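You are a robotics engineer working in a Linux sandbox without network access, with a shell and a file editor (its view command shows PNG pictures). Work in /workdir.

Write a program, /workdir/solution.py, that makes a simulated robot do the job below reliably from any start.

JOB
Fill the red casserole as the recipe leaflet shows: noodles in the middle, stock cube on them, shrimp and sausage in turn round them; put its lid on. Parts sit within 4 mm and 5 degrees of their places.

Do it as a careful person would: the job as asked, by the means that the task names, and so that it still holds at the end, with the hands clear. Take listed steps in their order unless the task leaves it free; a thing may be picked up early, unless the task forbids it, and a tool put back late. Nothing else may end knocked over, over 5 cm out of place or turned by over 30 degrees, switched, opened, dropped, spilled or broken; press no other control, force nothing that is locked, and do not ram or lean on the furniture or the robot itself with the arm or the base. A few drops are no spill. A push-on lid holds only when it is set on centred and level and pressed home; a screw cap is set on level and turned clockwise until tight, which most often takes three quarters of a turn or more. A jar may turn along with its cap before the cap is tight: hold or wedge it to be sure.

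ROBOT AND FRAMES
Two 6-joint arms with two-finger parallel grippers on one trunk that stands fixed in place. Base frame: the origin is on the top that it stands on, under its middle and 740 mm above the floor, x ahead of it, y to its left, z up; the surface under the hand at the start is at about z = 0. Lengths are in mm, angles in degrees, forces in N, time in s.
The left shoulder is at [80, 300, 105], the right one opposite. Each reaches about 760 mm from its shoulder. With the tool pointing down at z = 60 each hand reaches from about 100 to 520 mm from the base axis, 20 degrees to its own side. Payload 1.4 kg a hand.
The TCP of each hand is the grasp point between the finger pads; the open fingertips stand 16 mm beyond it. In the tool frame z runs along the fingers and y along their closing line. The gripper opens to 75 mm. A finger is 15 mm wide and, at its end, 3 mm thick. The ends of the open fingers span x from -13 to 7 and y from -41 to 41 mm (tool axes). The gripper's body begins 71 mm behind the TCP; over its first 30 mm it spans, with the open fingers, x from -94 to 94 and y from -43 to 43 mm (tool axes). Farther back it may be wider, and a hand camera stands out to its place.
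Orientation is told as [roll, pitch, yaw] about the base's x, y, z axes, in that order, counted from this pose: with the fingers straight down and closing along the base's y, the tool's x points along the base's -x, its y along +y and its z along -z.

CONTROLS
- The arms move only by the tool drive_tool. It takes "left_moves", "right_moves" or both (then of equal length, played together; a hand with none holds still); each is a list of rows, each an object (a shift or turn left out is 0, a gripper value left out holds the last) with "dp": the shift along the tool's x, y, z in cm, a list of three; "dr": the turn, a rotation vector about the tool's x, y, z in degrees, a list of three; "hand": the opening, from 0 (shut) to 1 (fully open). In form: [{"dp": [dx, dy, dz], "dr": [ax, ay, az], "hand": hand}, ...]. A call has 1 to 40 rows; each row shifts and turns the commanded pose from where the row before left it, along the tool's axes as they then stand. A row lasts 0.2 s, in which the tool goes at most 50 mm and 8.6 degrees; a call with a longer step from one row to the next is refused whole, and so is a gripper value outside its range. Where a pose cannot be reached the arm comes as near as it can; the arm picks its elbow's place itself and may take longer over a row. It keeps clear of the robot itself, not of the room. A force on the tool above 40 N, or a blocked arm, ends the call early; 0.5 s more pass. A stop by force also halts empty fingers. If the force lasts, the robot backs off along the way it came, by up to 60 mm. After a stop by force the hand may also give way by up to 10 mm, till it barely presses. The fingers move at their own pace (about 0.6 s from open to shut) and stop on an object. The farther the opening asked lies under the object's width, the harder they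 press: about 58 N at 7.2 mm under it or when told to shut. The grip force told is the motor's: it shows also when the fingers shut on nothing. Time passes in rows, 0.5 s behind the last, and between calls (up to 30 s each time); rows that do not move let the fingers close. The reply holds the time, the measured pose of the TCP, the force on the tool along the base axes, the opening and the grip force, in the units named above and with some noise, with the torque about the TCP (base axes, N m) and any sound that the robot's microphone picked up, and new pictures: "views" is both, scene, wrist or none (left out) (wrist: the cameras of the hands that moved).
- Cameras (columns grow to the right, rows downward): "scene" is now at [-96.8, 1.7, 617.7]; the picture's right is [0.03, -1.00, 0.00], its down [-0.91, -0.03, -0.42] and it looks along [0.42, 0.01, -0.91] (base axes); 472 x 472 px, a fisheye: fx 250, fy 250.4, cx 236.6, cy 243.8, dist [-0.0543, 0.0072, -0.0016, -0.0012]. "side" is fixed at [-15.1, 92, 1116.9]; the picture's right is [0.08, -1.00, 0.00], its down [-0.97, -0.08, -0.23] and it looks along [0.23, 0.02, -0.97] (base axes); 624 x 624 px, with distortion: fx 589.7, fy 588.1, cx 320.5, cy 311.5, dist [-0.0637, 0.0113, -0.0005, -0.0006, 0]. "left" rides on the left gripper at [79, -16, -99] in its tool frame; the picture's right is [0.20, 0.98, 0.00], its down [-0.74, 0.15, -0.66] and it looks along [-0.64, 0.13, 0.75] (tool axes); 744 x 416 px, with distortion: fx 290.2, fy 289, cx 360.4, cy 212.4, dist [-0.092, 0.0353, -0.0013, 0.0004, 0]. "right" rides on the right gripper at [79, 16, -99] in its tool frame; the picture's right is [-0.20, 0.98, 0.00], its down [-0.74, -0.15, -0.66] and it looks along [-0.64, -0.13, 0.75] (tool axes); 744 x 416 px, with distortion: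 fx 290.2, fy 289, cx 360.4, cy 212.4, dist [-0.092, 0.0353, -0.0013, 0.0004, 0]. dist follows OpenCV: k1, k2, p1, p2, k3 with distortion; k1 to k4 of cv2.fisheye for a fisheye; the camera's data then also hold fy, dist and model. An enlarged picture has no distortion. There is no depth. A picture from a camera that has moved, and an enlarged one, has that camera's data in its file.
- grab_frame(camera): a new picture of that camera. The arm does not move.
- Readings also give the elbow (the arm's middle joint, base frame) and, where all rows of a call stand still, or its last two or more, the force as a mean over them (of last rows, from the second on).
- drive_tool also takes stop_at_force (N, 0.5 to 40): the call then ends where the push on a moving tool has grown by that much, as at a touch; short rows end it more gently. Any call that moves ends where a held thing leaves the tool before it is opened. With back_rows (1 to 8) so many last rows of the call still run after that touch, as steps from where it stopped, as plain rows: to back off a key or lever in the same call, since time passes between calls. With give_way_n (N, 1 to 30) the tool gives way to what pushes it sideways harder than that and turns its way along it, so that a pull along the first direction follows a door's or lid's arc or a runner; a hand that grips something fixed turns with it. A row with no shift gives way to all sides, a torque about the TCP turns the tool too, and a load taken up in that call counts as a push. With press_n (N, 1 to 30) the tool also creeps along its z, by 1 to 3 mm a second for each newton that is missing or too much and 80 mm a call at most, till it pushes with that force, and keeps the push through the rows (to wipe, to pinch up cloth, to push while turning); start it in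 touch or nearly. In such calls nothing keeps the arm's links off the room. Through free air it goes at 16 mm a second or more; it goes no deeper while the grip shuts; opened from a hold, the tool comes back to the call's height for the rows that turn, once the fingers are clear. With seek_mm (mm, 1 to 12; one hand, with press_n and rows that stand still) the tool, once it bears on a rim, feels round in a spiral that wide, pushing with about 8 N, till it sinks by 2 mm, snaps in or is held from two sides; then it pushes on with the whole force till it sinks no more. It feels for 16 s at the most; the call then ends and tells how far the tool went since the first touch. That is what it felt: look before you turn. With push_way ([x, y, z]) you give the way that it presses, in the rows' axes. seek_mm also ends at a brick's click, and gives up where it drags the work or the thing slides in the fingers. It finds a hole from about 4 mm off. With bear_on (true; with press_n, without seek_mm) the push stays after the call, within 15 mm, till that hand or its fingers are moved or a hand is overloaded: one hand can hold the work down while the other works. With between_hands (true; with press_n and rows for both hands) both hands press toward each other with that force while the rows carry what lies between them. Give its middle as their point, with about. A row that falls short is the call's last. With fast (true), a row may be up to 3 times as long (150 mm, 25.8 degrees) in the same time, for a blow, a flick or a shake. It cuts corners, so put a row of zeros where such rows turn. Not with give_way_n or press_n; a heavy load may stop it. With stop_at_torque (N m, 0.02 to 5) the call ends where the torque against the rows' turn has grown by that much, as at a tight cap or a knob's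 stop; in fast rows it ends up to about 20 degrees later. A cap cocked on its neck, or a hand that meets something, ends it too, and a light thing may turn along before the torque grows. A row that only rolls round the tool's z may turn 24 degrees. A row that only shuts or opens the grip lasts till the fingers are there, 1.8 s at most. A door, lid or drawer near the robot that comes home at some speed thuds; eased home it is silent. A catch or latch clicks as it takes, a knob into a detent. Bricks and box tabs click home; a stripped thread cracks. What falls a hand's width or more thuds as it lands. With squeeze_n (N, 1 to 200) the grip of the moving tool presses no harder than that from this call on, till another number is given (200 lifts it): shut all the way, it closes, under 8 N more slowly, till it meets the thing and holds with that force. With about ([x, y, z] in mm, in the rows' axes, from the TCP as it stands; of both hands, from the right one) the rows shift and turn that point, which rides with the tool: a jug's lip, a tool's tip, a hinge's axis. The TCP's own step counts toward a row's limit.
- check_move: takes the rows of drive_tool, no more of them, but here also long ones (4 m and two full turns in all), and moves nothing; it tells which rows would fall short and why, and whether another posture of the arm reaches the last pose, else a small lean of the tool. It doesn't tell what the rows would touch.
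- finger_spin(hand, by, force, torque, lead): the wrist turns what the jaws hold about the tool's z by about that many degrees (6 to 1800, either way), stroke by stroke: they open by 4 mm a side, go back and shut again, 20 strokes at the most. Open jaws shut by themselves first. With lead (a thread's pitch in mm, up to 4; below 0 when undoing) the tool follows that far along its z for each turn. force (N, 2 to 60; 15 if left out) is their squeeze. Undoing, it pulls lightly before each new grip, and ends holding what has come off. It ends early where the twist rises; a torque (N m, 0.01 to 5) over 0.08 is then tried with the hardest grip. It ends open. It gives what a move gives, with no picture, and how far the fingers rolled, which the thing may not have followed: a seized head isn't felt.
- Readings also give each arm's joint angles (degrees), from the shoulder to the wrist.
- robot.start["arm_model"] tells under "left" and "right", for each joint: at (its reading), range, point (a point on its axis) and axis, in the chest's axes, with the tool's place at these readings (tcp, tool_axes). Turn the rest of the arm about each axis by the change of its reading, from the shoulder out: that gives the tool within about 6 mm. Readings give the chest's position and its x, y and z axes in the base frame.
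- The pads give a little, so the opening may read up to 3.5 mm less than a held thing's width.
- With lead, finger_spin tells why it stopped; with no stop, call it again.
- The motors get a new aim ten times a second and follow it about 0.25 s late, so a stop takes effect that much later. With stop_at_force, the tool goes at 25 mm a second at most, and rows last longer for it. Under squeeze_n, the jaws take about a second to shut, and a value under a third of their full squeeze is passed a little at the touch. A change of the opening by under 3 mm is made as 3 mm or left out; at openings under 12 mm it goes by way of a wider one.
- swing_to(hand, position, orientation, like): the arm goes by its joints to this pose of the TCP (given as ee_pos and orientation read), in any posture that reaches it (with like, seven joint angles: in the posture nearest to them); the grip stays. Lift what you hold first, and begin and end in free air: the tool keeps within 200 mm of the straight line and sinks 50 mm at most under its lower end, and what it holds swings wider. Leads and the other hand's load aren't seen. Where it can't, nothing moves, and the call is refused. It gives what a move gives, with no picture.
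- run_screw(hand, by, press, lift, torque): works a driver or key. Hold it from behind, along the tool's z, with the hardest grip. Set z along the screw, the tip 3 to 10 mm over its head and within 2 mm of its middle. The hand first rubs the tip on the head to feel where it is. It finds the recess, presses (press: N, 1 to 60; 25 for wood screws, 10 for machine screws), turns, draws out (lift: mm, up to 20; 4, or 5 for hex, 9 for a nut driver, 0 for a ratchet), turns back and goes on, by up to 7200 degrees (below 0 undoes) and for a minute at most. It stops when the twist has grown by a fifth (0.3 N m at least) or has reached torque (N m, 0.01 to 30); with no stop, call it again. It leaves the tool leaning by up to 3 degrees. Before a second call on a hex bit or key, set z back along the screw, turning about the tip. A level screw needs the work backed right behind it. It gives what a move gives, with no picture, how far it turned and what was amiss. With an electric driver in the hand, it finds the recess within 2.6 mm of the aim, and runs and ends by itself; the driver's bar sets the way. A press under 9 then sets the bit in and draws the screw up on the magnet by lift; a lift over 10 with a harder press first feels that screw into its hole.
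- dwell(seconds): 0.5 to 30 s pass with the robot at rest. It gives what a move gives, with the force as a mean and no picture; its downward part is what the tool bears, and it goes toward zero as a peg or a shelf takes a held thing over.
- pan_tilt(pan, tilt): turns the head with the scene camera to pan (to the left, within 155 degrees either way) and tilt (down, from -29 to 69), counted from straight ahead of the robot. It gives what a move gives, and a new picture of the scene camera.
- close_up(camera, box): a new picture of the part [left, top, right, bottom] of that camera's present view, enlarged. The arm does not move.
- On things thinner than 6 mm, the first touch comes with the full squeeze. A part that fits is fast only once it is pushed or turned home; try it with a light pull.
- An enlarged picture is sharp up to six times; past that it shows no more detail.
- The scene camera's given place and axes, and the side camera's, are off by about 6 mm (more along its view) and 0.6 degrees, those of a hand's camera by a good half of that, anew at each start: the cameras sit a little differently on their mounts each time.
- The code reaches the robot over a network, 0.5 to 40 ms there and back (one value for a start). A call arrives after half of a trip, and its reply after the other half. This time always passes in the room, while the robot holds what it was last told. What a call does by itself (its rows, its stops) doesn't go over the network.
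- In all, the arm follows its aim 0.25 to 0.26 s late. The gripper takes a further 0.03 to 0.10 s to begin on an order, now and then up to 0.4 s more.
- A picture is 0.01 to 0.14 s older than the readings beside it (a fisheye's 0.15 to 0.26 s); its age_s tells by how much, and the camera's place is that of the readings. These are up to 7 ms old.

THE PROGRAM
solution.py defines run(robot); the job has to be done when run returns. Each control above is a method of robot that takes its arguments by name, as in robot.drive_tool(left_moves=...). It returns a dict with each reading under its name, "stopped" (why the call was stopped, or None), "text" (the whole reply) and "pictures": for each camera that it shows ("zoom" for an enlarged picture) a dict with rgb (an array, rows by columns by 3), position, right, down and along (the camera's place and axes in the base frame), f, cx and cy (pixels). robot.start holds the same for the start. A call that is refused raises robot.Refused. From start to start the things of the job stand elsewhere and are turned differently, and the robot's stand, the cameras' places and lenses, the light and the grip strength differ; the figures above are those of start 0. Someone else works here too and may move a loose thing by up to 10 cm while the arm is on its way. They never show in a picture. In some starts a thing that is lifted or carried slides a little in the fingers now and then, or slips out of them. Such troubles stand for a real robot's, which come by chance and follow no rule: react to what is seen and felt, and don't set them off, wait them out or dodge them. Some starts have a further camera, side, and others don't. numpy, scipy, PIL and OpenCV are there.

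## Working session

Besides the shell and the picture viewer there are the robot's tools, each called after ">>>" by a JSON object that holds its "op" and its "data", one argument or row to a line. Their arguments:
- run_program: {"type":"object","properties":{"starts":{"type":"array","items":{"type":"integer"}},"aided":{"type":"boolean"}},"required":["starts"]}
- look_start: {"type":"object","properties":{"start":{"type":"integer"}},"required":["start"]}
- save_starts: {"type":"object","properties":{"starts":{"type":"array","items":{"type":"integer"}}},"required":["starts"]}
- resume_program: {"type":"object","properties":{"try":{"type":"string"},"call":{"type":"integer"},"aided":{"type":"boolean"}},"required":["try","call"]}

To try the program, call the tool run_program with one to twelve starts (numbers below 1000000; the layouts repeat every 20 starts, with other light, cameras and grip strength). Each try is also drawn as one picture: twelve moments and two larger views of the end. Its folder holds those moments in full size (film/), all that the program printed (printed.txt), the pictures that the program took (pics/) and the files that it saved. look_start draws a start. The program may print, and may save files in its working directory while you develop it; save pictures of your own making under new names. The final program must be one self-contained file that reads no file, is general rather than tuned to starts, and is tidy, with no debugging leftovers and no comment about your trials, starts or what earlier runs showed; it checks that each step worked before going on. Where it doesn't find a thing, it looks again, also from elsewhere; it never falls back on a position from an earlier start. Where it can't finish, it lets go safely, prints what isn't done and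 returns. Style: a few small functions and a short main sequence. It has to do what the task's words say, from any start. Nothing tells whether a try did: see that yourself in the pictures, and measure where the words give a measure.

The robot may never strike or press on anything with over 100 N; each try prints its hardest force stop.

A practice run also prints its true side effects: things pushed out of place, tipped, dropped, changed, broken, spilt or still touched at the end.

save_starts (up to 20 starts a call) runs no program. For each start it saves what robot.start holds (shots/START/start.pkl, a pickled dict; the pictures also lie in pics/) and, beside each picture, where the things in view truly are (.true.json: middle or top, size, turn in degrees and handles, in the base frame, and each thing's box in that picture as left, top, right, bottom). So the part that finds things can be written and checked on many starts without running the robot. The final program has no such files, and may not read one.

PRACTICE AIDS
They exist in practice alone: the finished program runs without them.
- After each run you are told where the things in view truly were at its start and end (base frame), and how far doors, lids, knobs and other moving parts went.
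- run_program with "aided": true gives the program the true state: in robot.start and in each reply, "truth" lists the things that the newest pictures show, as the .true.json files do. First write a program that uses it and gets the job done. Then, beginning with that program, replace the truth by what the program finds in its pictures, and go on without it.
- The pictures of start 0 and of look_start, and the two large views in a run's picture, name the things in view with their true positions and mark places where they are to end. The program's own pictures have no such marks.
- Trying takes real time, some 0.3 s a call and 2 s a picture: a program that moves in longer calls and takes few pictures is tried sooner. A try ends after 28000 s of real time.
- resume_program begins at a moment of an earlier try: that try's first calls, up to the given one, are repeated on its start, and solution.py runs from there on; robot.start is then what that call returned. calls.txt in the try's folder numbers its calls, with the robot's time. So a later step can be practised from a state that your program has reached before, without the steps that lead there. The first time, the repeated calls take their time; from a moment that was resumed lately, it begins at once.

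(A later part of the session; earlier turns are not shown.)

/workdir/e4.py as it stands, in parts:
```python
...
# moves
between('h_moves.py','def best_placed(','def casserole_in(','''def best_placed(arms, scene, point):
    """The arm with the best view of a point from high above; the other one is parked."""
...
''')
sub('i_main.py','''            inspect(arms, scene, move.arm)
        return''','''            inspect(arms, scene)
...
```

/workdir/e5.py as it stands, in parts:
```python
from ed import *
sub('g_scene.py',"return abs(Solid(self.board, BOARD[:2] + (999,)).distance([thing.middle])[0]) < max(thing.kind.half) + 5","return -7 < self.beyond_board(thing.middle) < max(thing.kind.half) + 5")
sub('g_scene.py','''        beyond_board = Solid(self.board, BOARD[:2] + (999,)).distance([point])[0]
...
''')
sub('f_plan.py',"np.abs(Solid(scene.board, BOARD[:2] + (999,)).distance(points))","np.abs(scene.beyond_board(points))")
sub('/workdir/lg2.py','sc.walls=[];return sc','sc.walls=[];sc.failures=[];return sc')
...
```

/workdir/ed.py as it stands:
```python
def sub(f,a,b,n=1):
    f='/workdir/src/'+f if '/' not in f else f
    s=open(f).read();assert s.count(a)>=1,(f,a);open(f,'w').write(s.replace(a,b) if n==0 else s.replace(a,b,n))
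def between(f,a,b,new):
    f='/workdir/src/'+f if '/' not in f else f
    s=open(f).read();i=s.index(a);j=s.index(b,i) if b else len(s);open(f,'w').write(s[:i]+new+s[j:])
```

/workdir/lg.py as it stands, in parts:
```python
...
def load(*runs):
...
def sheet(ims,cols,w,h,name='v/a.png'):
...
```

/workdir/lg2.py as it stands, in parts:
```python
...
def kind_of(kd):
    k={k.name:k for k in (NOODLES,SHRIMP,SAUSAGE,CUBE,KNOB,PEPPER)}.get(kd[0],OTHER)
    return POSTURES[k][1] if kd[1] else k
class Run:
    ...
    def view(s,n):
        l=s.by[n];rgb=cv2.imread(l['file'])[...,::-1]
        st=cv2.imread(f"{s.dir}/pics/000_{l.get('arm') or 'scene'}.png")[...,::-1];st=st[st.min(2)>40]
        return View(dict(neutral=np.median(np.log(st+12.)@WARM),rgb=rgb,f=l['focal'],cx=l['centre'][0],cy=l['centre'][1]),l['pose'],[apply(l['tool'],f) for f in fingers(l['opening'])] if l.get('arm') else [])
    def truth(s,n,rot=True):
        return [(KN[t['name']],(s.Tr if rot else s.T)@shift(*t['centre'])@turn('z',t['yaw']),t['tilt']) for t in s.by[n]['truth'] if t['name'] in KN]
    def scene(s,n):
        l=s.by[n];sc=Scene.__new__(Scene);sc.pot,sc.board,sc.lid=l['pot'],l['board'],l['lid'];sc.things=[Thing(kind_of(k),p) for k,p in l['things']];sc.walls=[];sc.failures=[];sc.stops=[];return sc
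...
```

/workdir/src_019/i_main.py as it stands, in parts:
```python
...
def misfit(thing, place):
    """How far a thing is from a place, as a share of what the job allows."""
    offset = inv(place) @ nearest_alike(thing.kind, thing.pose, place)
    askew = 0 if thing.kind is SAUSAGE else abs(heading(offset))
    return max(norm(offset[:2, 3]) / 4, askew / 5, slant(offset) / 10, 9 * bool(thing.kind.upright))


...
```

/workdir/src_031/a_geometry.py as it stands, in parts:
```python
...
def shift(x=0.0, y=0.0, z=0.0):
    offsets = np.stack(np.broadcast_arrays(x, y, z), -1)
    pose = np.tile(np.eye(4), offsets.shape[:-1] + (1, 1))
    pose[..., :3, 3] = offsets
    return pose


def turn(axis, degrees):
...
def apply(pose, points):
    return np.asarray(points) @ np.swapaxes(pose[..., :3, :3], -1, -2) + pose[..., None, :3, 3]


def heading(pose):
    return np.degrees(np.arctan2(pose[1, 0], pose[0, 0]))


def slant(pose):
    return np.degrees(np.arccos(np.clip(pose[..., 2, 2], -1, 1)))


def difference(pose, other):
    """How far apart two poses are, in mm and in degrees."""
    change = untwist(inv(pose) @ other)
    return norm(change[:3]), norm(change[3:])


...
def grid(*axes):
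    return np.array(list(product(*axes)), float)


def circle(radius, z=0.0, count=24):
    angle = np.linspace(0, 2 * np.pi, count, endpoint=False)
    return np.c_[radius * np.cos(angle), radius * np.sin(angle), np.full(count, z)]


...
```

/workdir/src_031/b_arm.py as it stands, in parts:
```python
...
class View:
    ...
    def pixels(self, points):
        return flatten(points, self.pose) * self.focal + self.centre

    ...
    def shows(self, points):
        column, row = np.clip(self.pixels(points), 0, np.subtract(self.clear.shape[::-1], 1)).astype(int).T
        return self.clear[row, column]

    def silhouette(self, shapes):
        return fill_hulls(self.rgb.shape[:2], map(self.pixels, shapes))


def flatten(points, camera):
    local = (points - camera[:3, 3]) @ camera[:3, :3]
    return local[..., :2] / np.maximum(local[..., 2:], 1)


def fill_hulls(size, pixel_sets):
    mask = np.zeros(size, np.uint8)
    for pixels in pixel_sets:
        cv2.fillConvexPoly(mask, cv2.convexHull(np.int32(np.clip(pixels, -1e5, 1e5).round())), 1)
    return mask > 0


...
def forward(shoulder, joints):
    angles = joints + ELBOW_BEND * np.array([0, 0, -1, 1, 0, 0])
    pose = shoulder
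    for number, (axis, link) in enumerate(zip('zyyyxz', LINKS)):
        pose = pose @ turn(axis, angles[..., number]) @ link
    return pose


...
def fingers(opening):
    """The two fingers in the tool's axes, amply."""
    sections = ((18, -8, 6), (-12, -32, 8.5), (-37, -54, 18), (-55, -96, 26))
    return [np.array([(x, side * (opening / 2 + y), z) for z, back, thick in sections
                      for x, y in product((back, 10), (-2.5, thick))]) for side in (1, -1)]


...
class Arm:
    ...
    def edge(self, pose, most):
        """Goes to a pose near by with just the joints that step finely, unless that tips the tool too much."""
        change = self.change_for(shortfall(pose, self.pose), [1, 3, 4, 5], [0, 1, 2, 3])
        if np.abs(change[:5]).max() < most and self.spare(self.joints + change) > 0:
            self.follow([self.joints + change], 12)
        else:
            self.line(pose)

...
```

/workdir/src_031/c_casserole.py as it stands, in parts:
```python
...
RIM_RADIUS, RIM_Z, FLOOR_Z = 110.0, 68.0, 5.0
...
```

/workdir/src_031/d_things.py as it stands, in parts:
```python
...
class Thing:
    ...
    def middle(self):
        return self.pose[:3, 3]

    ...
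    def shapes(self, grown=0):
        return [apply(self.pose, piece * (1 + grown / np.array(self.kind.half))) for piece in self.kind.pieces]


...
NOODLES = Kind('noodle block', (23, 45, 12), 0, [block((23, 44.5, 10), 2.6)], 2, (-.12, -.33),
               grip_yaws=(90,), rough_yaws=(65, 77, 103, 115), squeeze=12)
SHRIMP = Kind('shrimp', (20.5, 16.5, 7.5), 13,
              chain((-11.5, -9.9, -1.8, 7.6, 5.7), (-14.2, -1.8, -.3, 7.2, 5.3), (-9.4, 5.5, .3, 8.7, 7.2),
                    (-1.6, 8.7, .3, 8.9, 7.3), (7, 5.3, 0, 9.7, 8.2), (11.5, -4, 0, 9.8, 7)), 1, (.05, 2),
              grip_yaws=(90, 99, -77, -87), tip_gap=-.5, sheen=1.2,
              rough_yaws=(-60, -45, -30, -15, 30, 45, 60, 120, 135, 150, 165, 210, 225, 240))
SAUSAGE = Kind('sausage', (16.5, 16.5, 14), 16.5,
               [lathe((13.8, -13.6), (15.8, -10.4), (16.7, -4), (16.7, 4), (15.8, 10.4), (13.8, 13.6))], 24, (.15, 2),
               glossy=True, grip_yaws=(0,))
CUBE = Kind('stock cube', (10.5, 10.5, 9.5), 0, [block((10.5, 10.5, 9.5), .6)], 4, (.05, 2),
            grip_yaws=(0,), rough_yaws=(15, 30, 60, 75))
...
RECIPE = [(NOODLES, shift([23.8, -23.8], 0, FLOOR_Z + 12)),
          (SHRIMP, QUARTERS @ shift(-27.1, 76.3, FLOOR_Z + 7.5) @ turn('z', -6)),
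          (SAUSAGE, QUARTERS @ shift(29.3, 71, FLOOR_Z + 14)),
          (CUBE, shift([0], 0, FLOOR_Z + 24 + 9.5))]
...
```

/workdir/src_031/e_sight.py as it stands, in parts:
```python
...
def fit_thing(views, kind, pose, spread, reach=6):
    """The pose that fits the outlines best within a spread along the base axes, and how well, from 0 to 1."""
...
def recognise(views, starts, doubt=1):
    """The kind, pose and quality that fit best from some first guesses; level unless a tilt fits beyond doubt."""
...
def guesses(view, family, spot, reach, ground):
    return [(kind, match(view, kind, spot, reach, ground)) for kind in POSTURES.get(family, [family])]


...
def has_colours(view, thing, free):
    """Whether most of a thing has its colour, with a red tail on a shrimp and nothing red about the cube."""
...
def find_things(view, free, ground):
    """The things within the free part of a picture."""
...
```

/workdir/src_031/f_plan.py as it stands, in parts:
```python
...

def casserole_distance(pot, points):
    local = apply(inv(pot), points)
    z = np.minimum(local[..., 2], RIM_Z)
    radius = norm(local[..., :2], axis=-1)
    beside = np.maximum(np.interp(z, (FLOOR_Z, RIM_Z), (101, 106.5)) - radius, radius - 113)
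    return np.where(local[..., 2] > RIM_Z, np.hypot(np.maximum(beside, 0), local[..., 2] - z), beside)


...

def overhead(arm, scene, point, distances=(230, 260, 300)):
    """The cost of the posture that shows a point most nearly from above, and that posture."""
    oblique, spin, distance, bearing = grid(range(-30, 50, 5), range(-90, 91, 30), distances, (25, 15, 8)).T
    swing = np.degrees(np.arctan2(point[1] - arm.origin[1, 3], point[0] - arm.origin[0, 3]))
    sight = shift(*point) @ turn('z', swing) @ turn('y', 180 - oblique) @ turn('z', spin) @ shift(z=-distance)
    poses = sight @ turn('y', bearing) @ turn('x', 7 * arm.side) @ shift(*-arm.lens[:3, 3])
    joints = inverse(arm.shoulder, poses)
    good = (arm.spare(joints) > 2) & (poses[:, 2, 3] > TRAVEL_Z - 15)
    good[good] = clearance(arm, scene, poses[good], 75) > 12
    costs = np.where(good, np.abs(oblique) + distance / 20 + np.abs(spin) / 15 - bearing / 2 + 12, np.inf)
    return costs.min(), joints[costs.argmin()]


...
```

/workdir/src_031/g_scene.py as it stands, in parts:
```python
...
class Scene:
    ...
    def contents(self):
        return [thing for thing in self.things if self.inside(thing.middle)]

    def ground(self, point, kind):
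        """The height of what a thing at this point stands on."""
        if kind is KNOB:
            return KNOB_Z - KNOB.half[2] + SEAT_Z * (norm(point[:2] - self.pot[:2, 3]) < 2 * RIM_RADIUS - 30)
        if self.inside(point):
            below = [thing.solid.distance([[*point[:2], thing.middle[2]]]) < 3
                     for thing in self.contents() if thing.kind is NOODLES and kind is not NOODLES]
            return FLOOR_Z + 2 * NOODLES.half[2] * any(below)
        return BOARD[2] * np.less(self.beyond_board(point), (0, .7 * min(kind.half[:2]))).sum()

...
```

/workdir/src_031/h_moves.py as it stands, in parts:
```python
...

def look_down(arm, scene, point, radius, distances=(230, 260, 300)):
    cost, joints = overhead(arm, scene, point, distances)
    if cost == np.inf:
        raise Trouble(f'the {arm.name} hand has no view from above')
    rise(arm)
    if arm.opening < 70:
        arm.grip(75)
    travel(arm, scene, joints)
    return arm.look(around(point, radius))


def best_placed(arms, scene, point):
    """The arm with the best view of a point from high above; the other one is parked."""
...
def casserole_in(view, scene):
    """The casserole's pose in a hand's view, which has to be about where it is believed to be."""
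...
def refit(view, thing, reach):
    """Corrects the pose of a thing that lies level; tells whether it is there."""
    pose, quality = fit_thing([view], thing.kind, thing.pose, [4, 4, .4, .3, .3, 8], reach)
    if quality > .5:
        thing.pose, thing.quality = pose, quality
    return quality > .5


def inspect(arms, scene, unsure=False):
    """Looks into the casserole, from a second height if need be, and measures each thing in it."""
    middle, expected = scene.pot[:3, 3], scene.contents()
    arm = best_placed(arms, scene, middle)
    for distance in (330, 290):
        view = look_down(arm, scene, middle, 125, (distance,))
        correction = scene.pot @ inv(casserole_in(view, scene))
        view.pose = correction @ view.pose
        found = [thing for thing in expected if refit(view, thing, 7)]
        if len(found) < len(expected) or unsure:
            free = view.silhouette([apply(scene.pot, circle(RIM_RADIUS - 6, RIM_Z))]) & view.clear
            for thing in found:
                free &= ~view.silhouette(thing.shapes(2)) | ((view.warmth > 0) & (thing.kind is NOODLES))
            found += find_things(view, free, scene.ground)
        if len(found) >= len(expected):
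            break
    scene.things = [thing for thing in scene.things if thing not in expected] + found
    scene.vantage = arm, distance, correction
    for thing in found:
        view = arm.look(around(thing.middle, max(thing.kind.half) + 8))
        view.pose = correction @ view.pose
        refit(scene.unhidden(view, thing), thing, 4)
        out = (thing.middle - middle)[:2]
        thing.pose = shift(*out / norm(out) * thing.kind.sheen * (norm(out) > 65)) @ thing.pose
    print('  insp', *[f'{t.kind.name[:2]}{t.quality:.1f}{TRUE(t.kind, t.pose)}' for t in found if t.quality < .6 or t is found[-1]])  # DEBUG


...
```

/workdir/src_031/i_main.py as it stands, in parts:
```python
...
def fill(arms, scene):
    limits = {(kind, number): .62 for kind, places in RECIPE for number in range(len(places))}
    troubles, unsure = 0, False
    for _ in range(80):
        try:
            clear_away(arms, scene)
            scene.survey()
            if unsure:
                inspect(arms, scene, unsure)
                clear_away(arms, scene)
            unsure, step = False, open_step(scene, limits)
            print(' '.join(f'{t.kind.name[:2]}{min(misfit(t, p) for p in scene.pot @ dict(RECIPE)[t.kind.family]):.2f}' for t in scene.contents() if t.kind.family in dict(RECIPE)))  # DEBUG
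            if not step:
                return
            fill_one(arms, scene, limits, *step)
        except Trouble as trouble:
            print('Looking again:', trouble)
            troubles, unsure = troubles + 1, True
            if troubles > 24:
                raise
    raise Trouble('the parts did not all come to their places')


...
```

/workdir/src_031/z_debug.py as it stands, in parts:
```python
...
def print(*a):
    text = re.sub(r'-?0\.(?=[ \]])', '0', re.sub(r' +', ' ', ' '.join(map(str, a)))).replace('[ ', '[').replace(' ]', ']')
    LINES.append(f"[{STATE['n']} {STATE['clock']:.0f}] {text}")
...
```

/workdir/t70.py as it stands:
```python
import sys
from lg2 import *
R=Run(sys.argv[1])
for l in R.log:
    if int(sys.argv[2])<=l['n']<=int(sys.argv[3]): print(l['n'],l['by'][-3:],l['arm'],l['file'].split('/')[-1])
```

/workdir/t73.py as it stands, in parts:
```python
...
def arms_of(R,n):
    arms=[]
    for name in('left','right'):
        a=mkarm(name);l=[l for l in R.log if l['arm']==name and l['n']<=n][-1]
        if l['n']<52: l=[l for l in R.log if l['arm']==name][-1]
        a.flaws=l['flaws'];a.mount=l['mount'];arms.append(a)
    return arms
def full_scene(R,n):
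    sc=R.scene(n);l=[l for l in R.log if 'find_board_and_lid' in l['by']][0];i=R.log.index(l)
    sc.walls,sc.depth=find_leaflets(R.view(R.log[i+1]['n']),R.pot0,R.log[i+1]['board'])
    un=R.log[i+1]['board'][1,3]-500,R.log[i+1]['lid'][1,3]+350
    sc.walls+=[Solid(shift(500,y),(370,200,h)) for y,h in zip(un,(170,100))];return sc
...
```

```bash
cd /workdir; sed -n 195,266p runs/031_start61/dbg.txt | cut -c1-170; python3 t70.py 031_start61 855 900
```

```text
[799 1176]  move sausage [434. -242. 14.] right 14 -> [187. 131. 19.] 0.0
[802 1184]  size sausage [-0.7 2. 0] 0.98
[807 1196]  meas sau tilt 0.0 q 0.89 <-1.8 -1.3 0.8 0 t0>
[807 1196]  hover [-0.4 -0.1 -0.8 0 0 -6.2] cost 14 tool 0.0
[814 1204]  grip 32.8 of 33.4 left [0.1 -0.3 1.3 0 0.4 -0.3] <-1.8 -1.3 0.8 0 t0> <-1.9 -3.3 0.8 0 t0>
[817 1212]  held [-1.1 -1.6 -0.2 0.1 -0.1 0] 0.57 32.8 <0.8 -1.8 0.5 0 t8>
[817 1212]  ring [0.1 -0.9 0.2 0 -0.1 0.1] 80
[826 1225]  down [-0.6 -0.6 -0.6 -0.5 0.4 0.1] error [0 0 0] <0.9 -1.8 1.0 0 t1> <-0.1 -0.8 0.0 0 t0>
[829 1234]  ring [-0.9 -0.1 -0.7 0 0.1 -0.1] 81
[838 1234]  insp sa0.9<-0.2 -0.1 0.0 0 t0>
[844 1242] no0.86 no0.56 sh0.20 sh0.15 sh0.47 sh0.57 sa0.37 sa0.39 sa0.17
[846 1242]  move sausage [105. -209. 23.] left 26 -> [224. 29. 19.] 0.0
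[848 1250]  size sausage [3.6 -1.3 0] 0.96
[853 1262]  meas sau tilt 0.0 q 0.86 <-1.6 -0.5 0.0 0 t0>
[853 1262]  hover [0.1 -1.5 -0.2 0 0 6.3] cost 26 tool 41.0
[859 1269]  grip 33.1 of 33.4 left [-0.8 0.7 -1.7 -0.3 0.4 0] <-1.6 -0.5 0.0 0 t0> <-1.6 -0.5 0.0 0 t0>
[862 1277]  held [0 0.1 0 -0.1 -0.5 0] 0.72 33.1 <-1.1 -1.0 3.5 0 t0>
[862 1277]  ring [0.9 0.1 0.1 0 0 0] 43
[869 1287]  down [0.3 0.2 0.5 -0.1 0.6 0.1] error [0 0 0] <-1.2 -0.0 4.0 0 t0> <-1.2 -0.0 0.0 0 t0>
[872 1293]  ring [0 -0.4 -0.6 0 0.1 -0.1] 83
[882 1293]  insp sh0.9<55.8 -2.7 -0.5 -129 t0>
[894 1301] no0.88 no0.55 sh0.22 sh0.13 sh0.52 sh0.59 sa0.36 sa0.39 sa0.07 sh26.02
[934 1382] Looking again: no sausage is to be seen
[948 1394]  ring [-0.8 0.1 -0.4 0 0.2 -0.1] 82
[958 1394]  insp sh0.9<55.6 -2.0 -0.5 -127 t0>
[959 1402] no0.85 no0.56 sh0.22 sh0.12 sh0.50 sh0.60 sa0.37 sa0.37 sa0.17 sh25.57
[996 1480] Looking again: no sausage is to be seen
[1010 1492]  ring [-0.6 -0.1 -0.7 0 0.1 -0.1] 83
[1020 1492]  insp sh0.9<55.7 -2.5 -0.5 -127 t0>
[1021 1499] no0.86 no0.56 sh0.18 sh0.21 sh0.50 sh0.58 sa0.37 sa0.38 sa0.07 sh25.64
[1058 1576] Looking again: no sausage is to be seen
[1072 1586]  ring [-1. 0 -0.5 0 0.1 0] 81
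[1083 1586]  insp st0.5<271.9 -345.4 -4.5 -40 t0>
[1084 1594] no0.88 no0.57 sh0.19 sh0.28 sh0.52 sh0.58 sa0.35 sa0.47 sa0.13 sh24.68 st21.11
[1121 1672] Looking again: no sausage is to be seen
[1135 1683]  ring [-0.7 -0.1 -0.5 0 0.2 0] 84
[1137 1686]  ring [-0.3 0.3 -0.2 0 0 0.1] 79
[1147 1686]  insp sa0.8<-0.4 0.4 0.1 0 t0>
[1148 1693] no0.80 no0.49 sh0.19 sh0.41 sh0.41 sh0.66 sa0.31 sa0.52 sa0.14 sa0.25
[1149 1693]  move stock cube [475. -183. 9.] right 7 -> [256. 98. 38.] 0.0
[1151 1697]  size stock cube [-1.1 -0.3 0] 0.98
[1157 1710]  meas sto tilt 0.0 q 0.97 <-1.1 -1.8 0.9 -0 t0>
[1157 1710]  hover [-0.3 0.6 -0.3 0 0 0] cost 7 tool 12.0
[1166 1719]  grip 20.2 of 21.0 left [-0.5 1.1 1.1 -0.2 0.1 -0.1] <-1.1 -1.8 0.9 -0 t0> <-1.1 -1.8 0.9 -0 t0>
[1170 1731]  held [-1.8 0 -1.1 0 0.4 -0.4] 0.52 20.2 <1.1 -2.1 0.3 0 t2>
[1170 1731]  ring [0.5 -1.6 -0.2 -0.1 -0.1 0.1] 61
[1183 1747]  down [-0.6 -0.1 0.3 -0.3 0.3 0] error [0 0 0] <2.0 -2.0 0.5 0 t1> <2.0 -2.0 0.5 0 t0>
[1186 1757]  ring [-0.7 0 -0.6 0 0.2 -0.1] 83
[1197 1757]  insp st0.9<-0.6 -0.5 0.6 0 t0>
[1203 1765] no0.89 no0.57 sh0.16 sh0.17 sh0.56 sh0.63 sa0.42 sa0.34 sa0.08 sa0.74 st0.75
[1204 1765]  move stock cube [259. 96. 38.] left 5 -> [256. 98. 38.] 0.0
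[1206 1770]  size stock cube [0.3 -0.2 -0.1] 0.92
[1212 1783]  meas sto tilt 0.0 q 0.92 <-1.5 -0.1 0.8 -0 t0>
[1212 1783]  hover [0.1 0.6 -0.1 0 0 0.3] cost 5 tool 12.0
[1218 1790]  grip 20.5 of 21.0 left [0.8 -1.1 2. 0.5 1.4 0] <-1.5 -0.1 0.8 -0 t0> <-2.5 -0.1 0.8 1 t1>
[1221 1795]  held [0.8 1.4 0.2 0.7 0.5 -0.3] 0.86 20.5 <-1.1 -0.7 0.1 0 t1>
[1221 1795]  ring [0.9 0.6 0.4 0 0 -0.2] 73
[1233 1809]  down [-0.8 -0.9 -0.2 -0.9 0.8 0.1] error [0.9 -0.3 0.6] <-1.0 1.0 0.5 1 t2> <-1.0 1.0 0.5 1 t0>
[1236 1815]  ring [-0.2 -0.1 -0.5 0 0.1 -0.1] 83
[1247 1815]  insp sh0.9<57.9 -4.7 -0.5 -172 t0>
[1259 1824] no0.90 no0.55 sh0.21 sh0.26 sh0.52 sh0.60 sa0.40 sa0.40 sa0.07 st0.35 sh19.42
[1297 1902] Looking again: no sausage is to be seen
[1311 1912]  ring [-0.6 0.1 -0.5 0 0.2 -0.1] 83
[1322 1912]  insp sh0.9<57.9 -4.6 -0.5 -172 t0>
[1323 1920] no0.93 no0.60 sh0.18 sh0.31 sh0.50 sh0.57 sa0.37 sa0.42 sa0.08 st0.35 sh19.37
[1323 1920]  push 0 left [23. 0] 3.0 0.57 8.0 <-0.0 -2.3 2.6 0 t0>
[1348 1954]  pushed <0.0 0.7 2.6 -1 t0>
[1351 1959]  ring [-0.4 -0.2 -0.8 0 0.1 -0.1] 83
[1362 1959]  insp sh0.9<57.9 -4.7 -0.5 -171 t0>
[1374 1967] no0.46 no0.40 sh0.15 sh0.23 sh0.52 sh0.57 sa0.38 sa0.40 sa0.07 st0.60 sh19.50
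[1411 2045] Looking again: no sausage is to be seen
[1425 2056]  ring [-0.8 -0.1 -0.7 0 0.1 -0.1] 82
862 ['transfer', 'carry', 'set_down'] left 920_zoom.png
872 ['fill_one', 'inspect', 'look_down'] left 930_zoom.png
873 ['fill', 'fill_one', 'inspect'] left 931_zoom.png
874 ['fill', 'fill_one', 'inspect'] left 932_zoom.png
875 ['fill', 'fill_one', 'inspect'] left 933_zoom.png
876 ['fill', 'fill_one', 'inspect'] left 934_zoom.png
877 ['fill', 'fill_one', 'inspect'] left 935_zoom.png
878 ['fill', 'fill_one', 'inspect'] left 936_zoom.png
879 ['fill', 'fill_one', 'inspect'] left 937_zoom.png
880 ['fill', 'fill_one', 'inspect'] left 938_zoom.png
881 ['fill', 'fill_one', 'inspect'] left 939_zoom.png
882 ['fill', 'fill_one', 'inspect'] left 940_zoom.png
884 ['survey', 'follow_casserole', 'find_casserole'] None 942_zoom.png
885 ['survey', 'follow_casserole', 'find_casserole'] None 943_zoom.png
886 ['fill', 'survey', 'find_board_and_lid'] None 944_zoom.png
887 ['fill', 'survey', 'scan'] None 945_zoom.png
888 ['fill', 'survey', 'scan'] None 946_zoom.png
889 ['fill', 'survey', 'scan'] None 947_zoom.png
890 ['fill', 'survey', 'scan'] None 948_zoom.png
891 ['fill', 'survey', 'scan'] None 949_zoom.png
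892 ['fill', 'survey', 'scan'] None 950_zoom.png
893 ['fill', 'survey', 'scan'] None 951_zoom.png
894 ['fill', 'survey', 'scan'] None 952_zoom.png
896 ['fill_one', 'search', 'look_down'] left 955_zoom.png
898 ['fill_one', 'search', 'look_down'] left 957_zoom.png
900 ['fill_one', 'search', 'look_down'] left 959_zoom.png
```

```bash
cd /workdir; cat > t85.py <<'E'
from t73 import *
R=Run('031_start61');n=872;sc=R.scene(n);v=R.view(n)
corr=sc.pot@inv(casserole_in(v,sc));v.pose=corr@v.pose
im=np.uint8(v.rgb).copy()
def draw(im,v,t,col):
    m=np.uint8(v.silhouette(t.shapes()));cs,_=cv2.findContours(m,cv2.RETR_EXTERNAL,cv2.CHAIN_APPROX_NONE);cv2.drawContours(im,cs,-1,col,1)
for t in sc.contents():
    pose,q=fit_thing([v],t.kind,t.pose,[4,4,.4,.3,.3,8],7);print(t.kind.name,t.middle.round(),round(q,2),(pose-t.pose)[:3,3]);draw(im,v,Thing(t.kind,pose),(0,255,0))
t=sc.contents()[-1]
for fam in (SAUSAGE,SHRIMP,CUBE):
    x=Thing(*recognise([v],guesses(v,fam,t.middle,int(max(fam.half)),sc.ground)));print(fam.name,x.quality,x.middle,has_colours(v,x,v.clear),slant(x.pose))
w=np.uint8(np.clip(v.warmth*400+128,0,255));print(v.rgb.shape,v.pose[:3,3]-sc.pot[:3,3])
cv2.imwrite('v/a.png',np.hstack([im[...,::-1],np.dstack([w]*3)]))
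E
python3 t85.py
```

```text
  ring [ 0.  -0.4 -0.6 -0.   0.1 -0.1] 82
noodle block [253.  72.  15.] 0.71 [ 0.1 -0.4 -0. ]
noodle block [256. 120.  14.] 0.72 [ 0.1  0.  -0.1]
shrimp [178.  74.  12.] 0.91 [ 1.4  0.4 -0. ]
shrimp [280.  20.  13.] 0.93 [-0.   0.9  0. ]
shrimp [333. 123.  13.] 0.91 [-1.  -0.4  0.1]
shrimp [235. 175.  12.] 0.94 [ 0.3 -1.  -0. ]
sausage [290. 168.  19.] 0.96 [ 0.4 -0.3 -0. ]
sausage [326.  64.  19.] 0.96 [ 0.3 -0.4  0. ]
sausage [187. 130.  19.] 0.98 [0.1 0.1 0. ]
sausage [224.  29.  19.] 0 [-0.2 -2.7  0. ]
sausage 0.8581326407919818 [223.5  24.8  21.5] True 0.0006854547653287559
shrimp 0.9823960271906633 [224.1  21.8  12.5] True 0.0001826057972481343
stock cube 0.6070031184887177 [228.5  32.5  14.5] False 0.0009180750728029752
(417, 744, 3) [-42.5  43.4 325.5]
```

View /workdir/v/a.png

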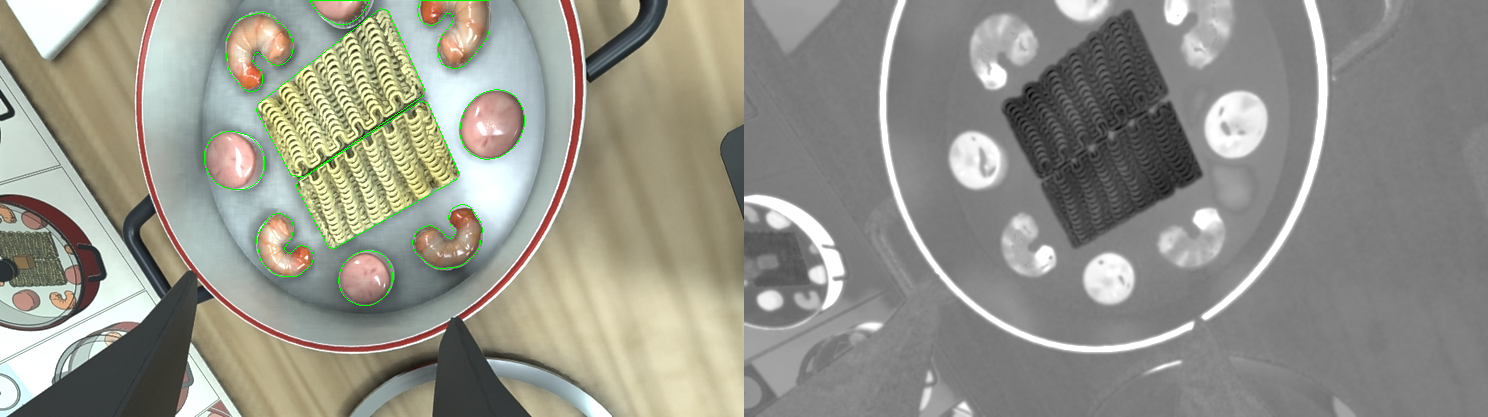

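```bash
cd /workdir; python3 - <<'E'
from ed import *
between('f_plan.py','def overhead(','    swing = np.degrees(np.arctan2(point[1]','''def overhead(arm, scene, point, wide=None):
    """The cost of the posture that shows a point most nearly from above, and that posture.

    A wide view is taken from a given distance; only a near one may have the point toward the picture's edge.
    """
    distances, bearings = ((wide,), (25,)) if wide else ((230, 260, 300), (25, 15, 8))
    oblique, spin, distance, bearing = grid(range(-30, 50, 5), range(-90, 91, 30), distances, bearings).T
''')
sub('h_moves.py','def look_down(arm, scene, point, radius, distances=(230, 260, 300)):\n    cost, joints = overhead(arm, scene, point, distances)','def look_down(arm, scene, point, radius, wide=None):\n    cost, joints = overhead(arm, scene, point, wide)')
sub('h_moves.py','(330,)','330',0)
sub('h_moves.py','(distance,)','distance',0)
sub('i_main.py','(distance,)','distance',0)
between('h_moves.py','def inspect(','    scene.things = [thing for thing in scene.things if thing not in expected]','''def others_inside(view, scene, known):
    """The things in the casserole that a view shows well enough, besides those known."""
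    free = view.silhouette([apply(scene.pot, circle(RIM_RADIUS - 6, RIM_Z))]) & view.clear
    for thing in known:
        free &= ~view.silhouette(thing.shapes(2)) | ((view.warmth > 0) & (thing.kind is NOODLES))
    return [thing for thing in find_things(view, free, scene.ground)
            if view.shows(np.vstack(thing.shapes())).mean() > .7]


def inspect(arms, scene, unsure=False):
    """Looks into the casserole, from a second height if need be, and measures each thing in it."""
    middle, expected = scene.pot[:3, 3], scene.contents()
    trusted = [thing for thing in expected if not unsure or scene.astray(thing) < 5]
    arm = best_placed(arms, scene, middle)
    for distance in (330, 290):
        view = look_down(arm, scene, middle, 125, distance)
        correction = scene.pot @ inv(casserole_in(view, scene))
        view.pose = correction @ view.pose
        found = [thing for thing in trusted if refit(view, thing, 7)]
        if len(found) < len(expected) or unsure:
            found += others_inside(view, scene, found)
        if len(found) >= len(expected):
            break
''')
sub('g_scene.py','''    def ground(self, point, kind):''','''    def astray(self, thing):
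        """How far a thing is from the nearest place for its kind, as a share of what the job allows."""
        places = dict(RECIPE).get(thing.kind.family, [])
        return min((misfit(thing, self.pot @ place) for place in places), default=np.inf)

    def ground(self, point, kind):''')
sub('i_main.py',"""{min(misfit(t, p) for p in scene.pot @ dict(RECIPE)[t.kind.family]):.2f}' for t in scene.contents() if t.kind.family in dict(RECIPE)))""","""{scene.astray(t):.2f}' for t in scene.contents()))""")
E
grep -n "330\|distance)" src/h_moves.py src/i_main.py; ./b.sh
cat > t86.py <<'E'
# wide views: how much of the ring of parts is in the picture and clear of the fingers
from t73 import *
for d in sorted(glob.glob('runs/031_*'))+sorted(glob.glob('runs/030_*')):
    R=Run(d.split('/')[-1]);n=[l['n'] for l in R.log if 'inspect' in l['by']][0];sc=full_scene(R,n);arms=arms_of(R,n);out=[]
    arm=min(arms,key=lambda a:overhead(a,sc,sc.pot[:3,3],330)[0])
    for dist in (330,290):
        c,j=overhead(arm,sc,sc.pot[:3,3],dist);T=forward(arm.shoulder,j);cam=T@arm.lens
        f=flatten(apply(sc.pot,circle(100,25,72)),cam);m=fill_hulls((600,1000),[flatten(apply(T,x),cam)*300+[500,300] for x in fingers(75)])
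        px=np.int32(f*300+[500,300]);out.append((round(c),round(np.degrees(np.arctan(f[:,1].min()))),round(m[px[:,1],px[:,0]].mean(),2)))
    print(d[5:],arm.name,out,[round(overhead(a,sc,sc.pot[:3,3],330)[0],0) for a in arms])
E
OMP_NUM_THREADS=1 python3 t86.py | sed 's/np.float64//g'
```

```text
src/h_moves.py:22:    chosen = min(arms, key=lambda arm: overhead(arm, scene, point, 330)[0])
src/h_moves.py:60:    for distance in (330, 290):
src/h_moves.py:61:        view = look_down(arm, scene, middle, 125, distance)
src/h_moves.py:86:        if overhead(arm, scene, spot, 330)[0] < np.inf:
src/h_moves.py:87:            scene.take_in(look_down(arm, scene, spot, 130, 330))
src/i_main.py:83:    view = look_down(arm, scene, scene.pot[:3, 3], 125, distance)
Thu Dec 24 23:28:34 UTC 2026
031_start61 left [(37, -33, (0.12)), (20, -36, (0.17))] [(37.0), (37.0)]
031_start64 right [(32, -33, (0.17)), (30, -36, (0.18))] [(37.0), (32.0)]
031_start65 left [(37, -33, (0.12)), (25, -36, (0.17))] [(37.0), (37.0)]
031_start67 left [(32, -33, (0.14)), (25, -36, (0.17))] [(32.0), (42.0)]
031_start70 left [(32, -33, (0.14)), (20, -36, (0.17))] [(32.0), (32.0)]
031_start71 left [(32, -33, (0.12)), (25, -36, (0.18))] [(32.0), (37.0)]
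031_start72 left [(37, -33, (0.1)), (25, -36, (0.15))] [(37.0), (42.0)]
031_start74 left [(32, -33, (0.12)), (20, -36, (0.15))] [(32.0), (32.0)]
031_start77 left [(32, -33, (0.12)), (20, -35, (0.15))] [(32.0), (42.0)]
031_start78 left [(32, -33, (0.12)), (25, -36, (0.17))] [(32.0), (37.0)]
031_start79 left [(32, -33, (0.14)), (20, -36, (0.19))] [(32.0), (37.0)]
031_start99 left [(27, -33, (0.12)), (20, -36, (0.18))] [(27.0), (37.0)]
030_start51 left [(32, -33, (0.14)), (20, -36, (0.17))] [(32.0), (37.0)]
030_start52 left [(32, -33, (0.14)), (20, -36, (0.17))] [(32.0), (42.0)]
030_start55 left [(32, -33, (0.12)), (20, -36, (0.17))] [(32.0), (37.0)]
030_start56 left [(32, -34, (0.17)), (20, -36, (0.19))] [(32.0), (42.0)]
030_start60 right [(37, -33, (0.1)), (30, -36, (0.15))] [(56.0), (37.0)]
030_start62 left [(32, -33, (0.11)), (20, -36, (0.15))] [(32.0), (37.0)]
030_start63 left [(37, -34, (0.11)), (25, -36, (0.18))] [(37.0), (37.0)]
030_start66 left [(32, -33, (0.1)), (30, -35, (0.15))] [(32.0), (32.0)]
030_start68 right [(37, -33, (0.11)), (35, -36, (0.17))] [(inf), (37.0)]
030_start69 left [(32, -33, (0.11)), (20, -36, (0.17))] [(32.0), (47.0)]
030_start73 left [(37, -33, (0.14)), (20, -36, (0.17))] [(37.0), (37.0)]
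030_start79 left [(32, -33, (0.14)), (20, -36, (0.19))] [(32.0), (37.0)]
```

```bash
cd /workdir; cat > t87.py <<'E'
from t73 import *
ims=[];import collections
for d in sorted(glob.glob('runs/030_*'))+sorted(glob.glob('runs/031_*')):
    R=Run(d.split('/')[-1]);L=[l for l in R.log if l['by'][-2:]==['inspect','look_down']];l=L[-1];sc=R.scene(l['n']);v=R.view(l['n'])
    sh=sorted(round(v.shows(np.vstack(t.shapes())).mean(),2) for t in sc.contents())[:3]
    p=apply(inv(l['pose']),l['at'][None])[0]
    second=sum(1 for a,b in zip(L,L[1:]) if b['n']-a['n']<4)
    print(d[5:],sh,round(np.degrees(np.arctan2(p[1],p[2]))),len(L),'second looks',second)
    if d[5:8]=='030' and len(ims)<6:
        im=v.rgb.copy();im[~v.clear]*=.6;ims.append((d[5:],im))
sheet(ims,3,520,300)
E
python3 t87.py | sed 's/np.float64//g'
```

```text
030_start51 [(0.93), (1.0), (1.0)] -15 21 second looks 0
030_start52 [(0.66), (1.0), (1.0)] -15 23 second looks 0
030_start55 [(0.47), (0.96), (1.0)] -15 17 second looks 0
030_start56 [(0.86), (1.0), (1.0)] -16 18 second looks 0
030_start60 [(0.99), (1.0), (1.0)] -15 19 second looks 0
030_start62 [(1.0), (1.0), (1.0)] -14 17 second looks 0
030_start63 [(0.59), (1.0), (1.0)] -16 20 second looks 0
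030_start66 [(0.93), (0.94), (1.0)] -15 23 second looks 0
030_start68 [(1.0), (1.0), (1.0)] -14 23 second looks 0
030_start69 [(0.81), (1.0), (1.0)] -15 14 second looks 0
030_start73 [(0.94), (1.0), (1.0)] -15 17 second looks 0
030_start79 [(0.88), (0.93), (1.0)] -15 37 second looks 0
031_start61 [(0.27), (0.69), (1.0)] -24 48 second looks 1
031_start64 [(0.69), (0.84), (1.0)] -15 17 second looks 0
031_start65 [(0.91), (1.0), (1.0)] -16 16 second looks 0
031_start67 [(1.0), (1.0), (1.0)] -15 17 second looks 0
031_start70 [(0.6), (0.92), (1.0)] -15 18 second looks 0
031_start71 [(0.75), (1.0), (1.0)] -15 19 second looks 0
031_start72 [(0.94), (1.0), (1.0)] -15 21 second looks 0
031_start74 [(0.52), (1.0), (1.0)] -15 19 second looks 0
031_start77 [(0.86), (1.0), (1.0)] -15 19 second looks 0
031_start78 [(0.88), (0.94), (1.0)] -15 19 second looks 0
031_start79 [(0.83), (0.94), (1.0)] -15 15 second looks 0
031_start99 [(0.58), (1.0), (1.0)] -15 19 second looks 0
```

View /workdir/v/a.png

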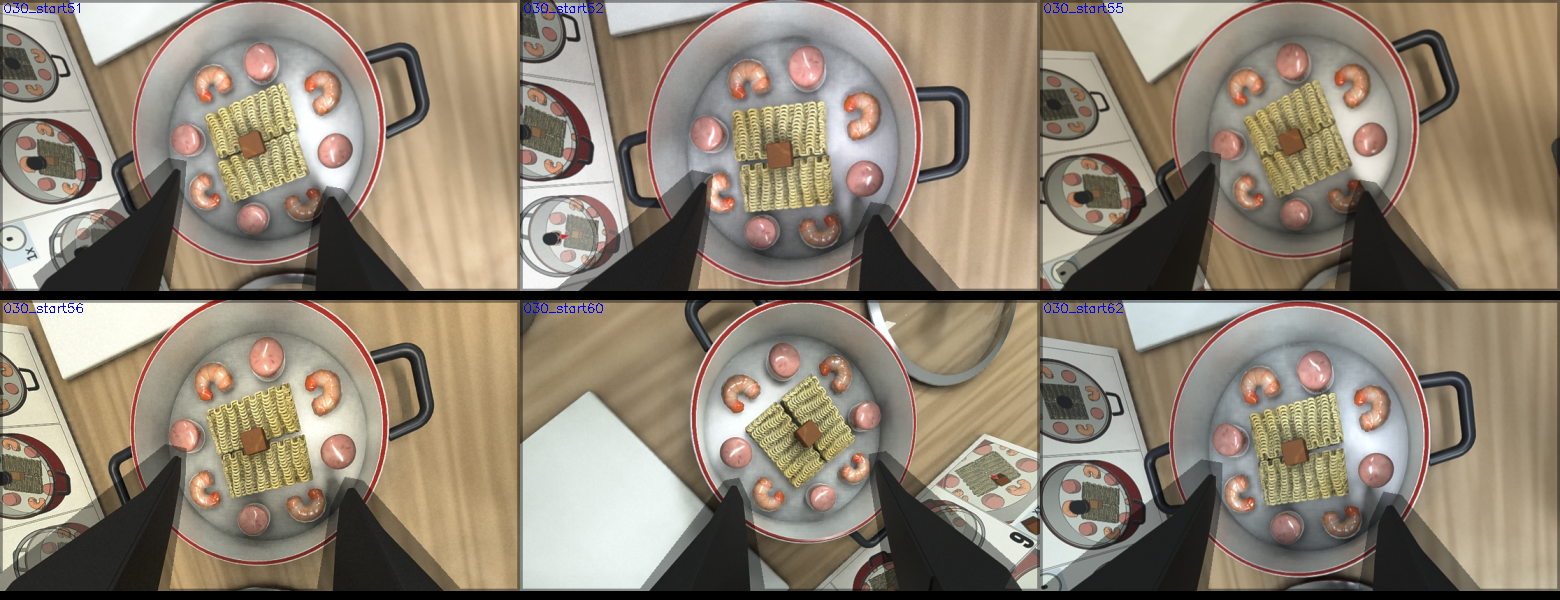

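```bash
cd /workdir; cat > t88.py <<'E'
from t73 import *
rows=[]
for d in sorted(glob.glob('runs/029_*'))+sorted(glob.glob('runs/030_*'))+sorted(glob.glob('runs/031_*')):
    R=Run(d.split('/')[-1])
    for i,l in enumerate(R.log):
        if l['by'][-2:]!=['inspect','look_down']: continue
        nx=next((m for m in R.log[i+1:] if 'inspect' not in m['by']),None)
        if nx is None or not l['truth']: continue
        P=[t for t in l['truth'] if t['name']=='red casserole']
        if not P: continue
        P=shift(*P[0]['centre'][:2])@turn('z',P[0]['yaw']);P=min(P@turn('z',[0,180]),key=lambda p:difference(p,l['pot'])[1])
        cam=l['pose'];f=[flatten(apply(l['tool'],x),cam)*300+[500,300] for x in fingers(l['opening'])];m=fill_hulls((600,1000),f)
        for kd,pose in nx['things']:
            k=kind_of(kd);loc=inv(nx['pot'])@pose
            if norm(loc[:2,3])>105 or k.upright: continue
            T=[inv(P)@shift(*t['centre'])@turn('z',t['yaw']) for t in l['truth'] if KN.get(t['name']) is k]
            if not T: continue
            t=min(T,key=lambda t:norm((t-loc)[:2,3]));e=(t-loc)[:2,3]
            if norm(e)>6: continue
            px=np.int32(np.clip(flatten(np.vstack(Thing(k,pose).shapes()),cam)*300+[500,300],0,[999,599]));hid=m[px[:,1],px[:,0]].mean()
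            per=360/k.turns;dy=(heading(t)-heading(loc)+per/2)%per-per/2
            rad=loc[:2,3]/max(norm(loc[:2,3]),1)
            rows.append((k.name,hid,e@rad,e@[-rad[1],rad[0]],dy,d[5:]))
for name in ('noodle block','shrimp','sausage','stock cube'):
    for lo,hi in ((-1,.05),(.05,.3),(.3,1)):
        a=np.array([r[1:5] for r in rows if r[0]==name and lo<r[1]<=hi])
        if len(a): print(name,lo,hi,len(a),'mean',a[:,1:].mean(0).round(2).tolist(),'sd',a[:,1:].std(0).round(2).tolist(),'max',np.abs(a[:,1:]).max(0).round(1).tolist())
E
python3 t88.py
```

```text
noodle block -1 0.05 1430 mean [-0.08, 0.01, 0.17] sd [0.63, 0.49, 0.44] max [2.6, 1.6, 1.6]
noodle block 0.05 0.3 5 mean [-0.33, 0.04, -1.04] sd [0.16, 0.06, 0.28] max [0.6, 0.1, 1.2]
shrimp -1 0.05 1695 mean [0.12, 0.02, 0.21] sd [0.63, 0.8, 0.53] max [2.1, 2.2, 2.7]
shrimp 0.05 0.3 177 mean [-0.53, -0.56, -0.17] sd [0.53, 0.56, 0.59] max [1.6, 1.7, 2.2]
shrimp 0.3 1 97 mean [-0.68, -0.23, 0.41] sd [0.63, 0.69, 0.77] max [1.9, 1.4, 2.7]
sausage -1 0.05 815 mean [-0.1, 0.19, 0.31] sd [0.55, 0.66, 3.76] max [2.2, 2.3, 7.5]
sausage 0.05 0.3 89 mean [0.41, 0.08, -2.52] sd [0.71, 0.41, 3.13] max [1.7, 1.8, 7.2]
sausage 0.3 1 13 mean [-1.13, 0.16, -1.57] sd [0.91, 0.43, 3.79] max [2.7, 0.8, 6.8]
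stock cube -1 0.05 66 mean [-0.1, 0.1, 0.08] sd [0.43, 0.52, 0.37] max [1.2, 1.6, 1.1]
```

```bash
cd /workdir; sed -i 's/mean() > .7\]/mean() > .4]/' src/h_moves.py; cat score.py; python3 - <<'E'
import json,glob,collections
c=collections.Counter()
for d in sorted(glob.glob('shots/*')):
    seen={}
    for f in glob.glob(d+'/pics/*.true.json'):
        T=json.load(open(f));T=T if isinstance(T,list) else T.get('things',T)
        for t in T: seen[(t['name'],tuple(t.get('centre',t.get('middle'))))]=t
    for t in seen.values():
        if any(w in t['name'] for w in('chunk','cube','boiled','noodle')): c[t['name'],int(round(t['tilt']/10)*10)]+=1
print(sorted(c.items()));print([t for t in seen.values() if 'chunk' in t['name']][:1])
E
```

```text
import sys
from lg import *
def score(T,tag):
    pot=[t for t in T if t['name']=='red casserole'][0];P=shift(*pot['centre'][:2])@turn('z',pot['yaw']);out=[];worst=0
    for kind,places in RECIPE:
        for place in P@places:
            c=[t for t in T if KN.get(t['name']) is kind]
            if not c: out.append(kind.name[:2]+'?');continue
            t=min(c,key=lambda t:norm(t['centre'][:2]-place[:2,3]));d=norm(t['centre'][:2]-place[:2,3])
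            per=360/kind.turns;y=0 if kind is SAUSAGE else (t['yaw']-heading(place)+per/2)%per-per/2
            bad='!' if d>4 or abs(y)>5 or t['tilt']>5 or abs(t['centre'][2]-place[2,3])>3 else ''
            out.append(f"{kind.name[:2]}{d:.1f}"+(f"/{y:.0f}" if kind is not SAUSAGE else '')+bad)
    for t in T:
        if t['name']=='casserole lid': out.append(f"lid{norm(np.subtract(t['centre'],pot['centre'])[:2]):.1f} z{t['centre'][2]:.0f} t{t['tilt']}")
    print(tag,' '.join(out))
if __name__=='__main__':
  for r in sys.argv[1:]:
    C,_=pickle.load(open(f'{r}/calls.pkl','rb'));last={}
    for c in C:
        if c[3]:
            names={t['name'] for t in c[3]}
            for nm in names:
                ts=[t for t in c[3] if t['name']==nm]
                if nm not in last or len(ts)>=len(last[nm]): last[nm]=ts
    for T in last.values():
        for t in T: t['centre']=np.array(t['centre'])
    score([t for T in last.values() for t in T],r.split('/')[-1])
[(('boiled shrimp', 0), 72), (('boiled shrimp', 20), 3), (('boiled shrimp', 30), 3), (('boiled shrimp', 40), 2), (('half noodle block', 0), 40), (('smoked sausage chunk', 0), 67), (('smoked sausage chunk', 20), 4), (('smoked sausage chunk', 30), 2), (('smoked sausage chunk', 40), 1), (('smoked sausage chunk', 70), 3), (('smoked sausage chunk', 90), 3), (('stock cube', 0), 18), (('stock cube', 20), 1), (('stock cube', 90), 1)]
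[{'name': 'smoked sausage chunk', 'centre': [220.0, -91.0, 23.0], 'size': [33.0, 33.0, 28.0], 'yaw': -93.0, 'tilt': 0, 'foot_top_z': [9.0, 37.0]}]
```

```bash
cd /workdir; cat > t89.py <<'E'
from t73 import *
ims=[]
for d in ('031_start79','031_start71','031_start77','031_start78'):
    R=Run(d);L=[l for l in R.log if l['by'][-1]=='inspect'][-11:]
    for l in L:
        T=[x for x in R.truth(l['n']) if x[0] is SAUSAGE and norm(x[1][:2,3]-l['at'][:2])<12]
        if T:
            v=R.view(l['n']);h,w=v.rgb.shape[:2];c=v.pixels(l['at'][None])[0].astype(int);r=h//2-2;x0=np.clip(c[0]-r,0,w-2*r)
            ims.append((f"{d[-2:]} t{T[0][2]}",v.rgb[:2*r,x0:x0+2*r]))
sheet(ims,4,300,300)
E
python3 t89.py
```

```text
(no output)
```

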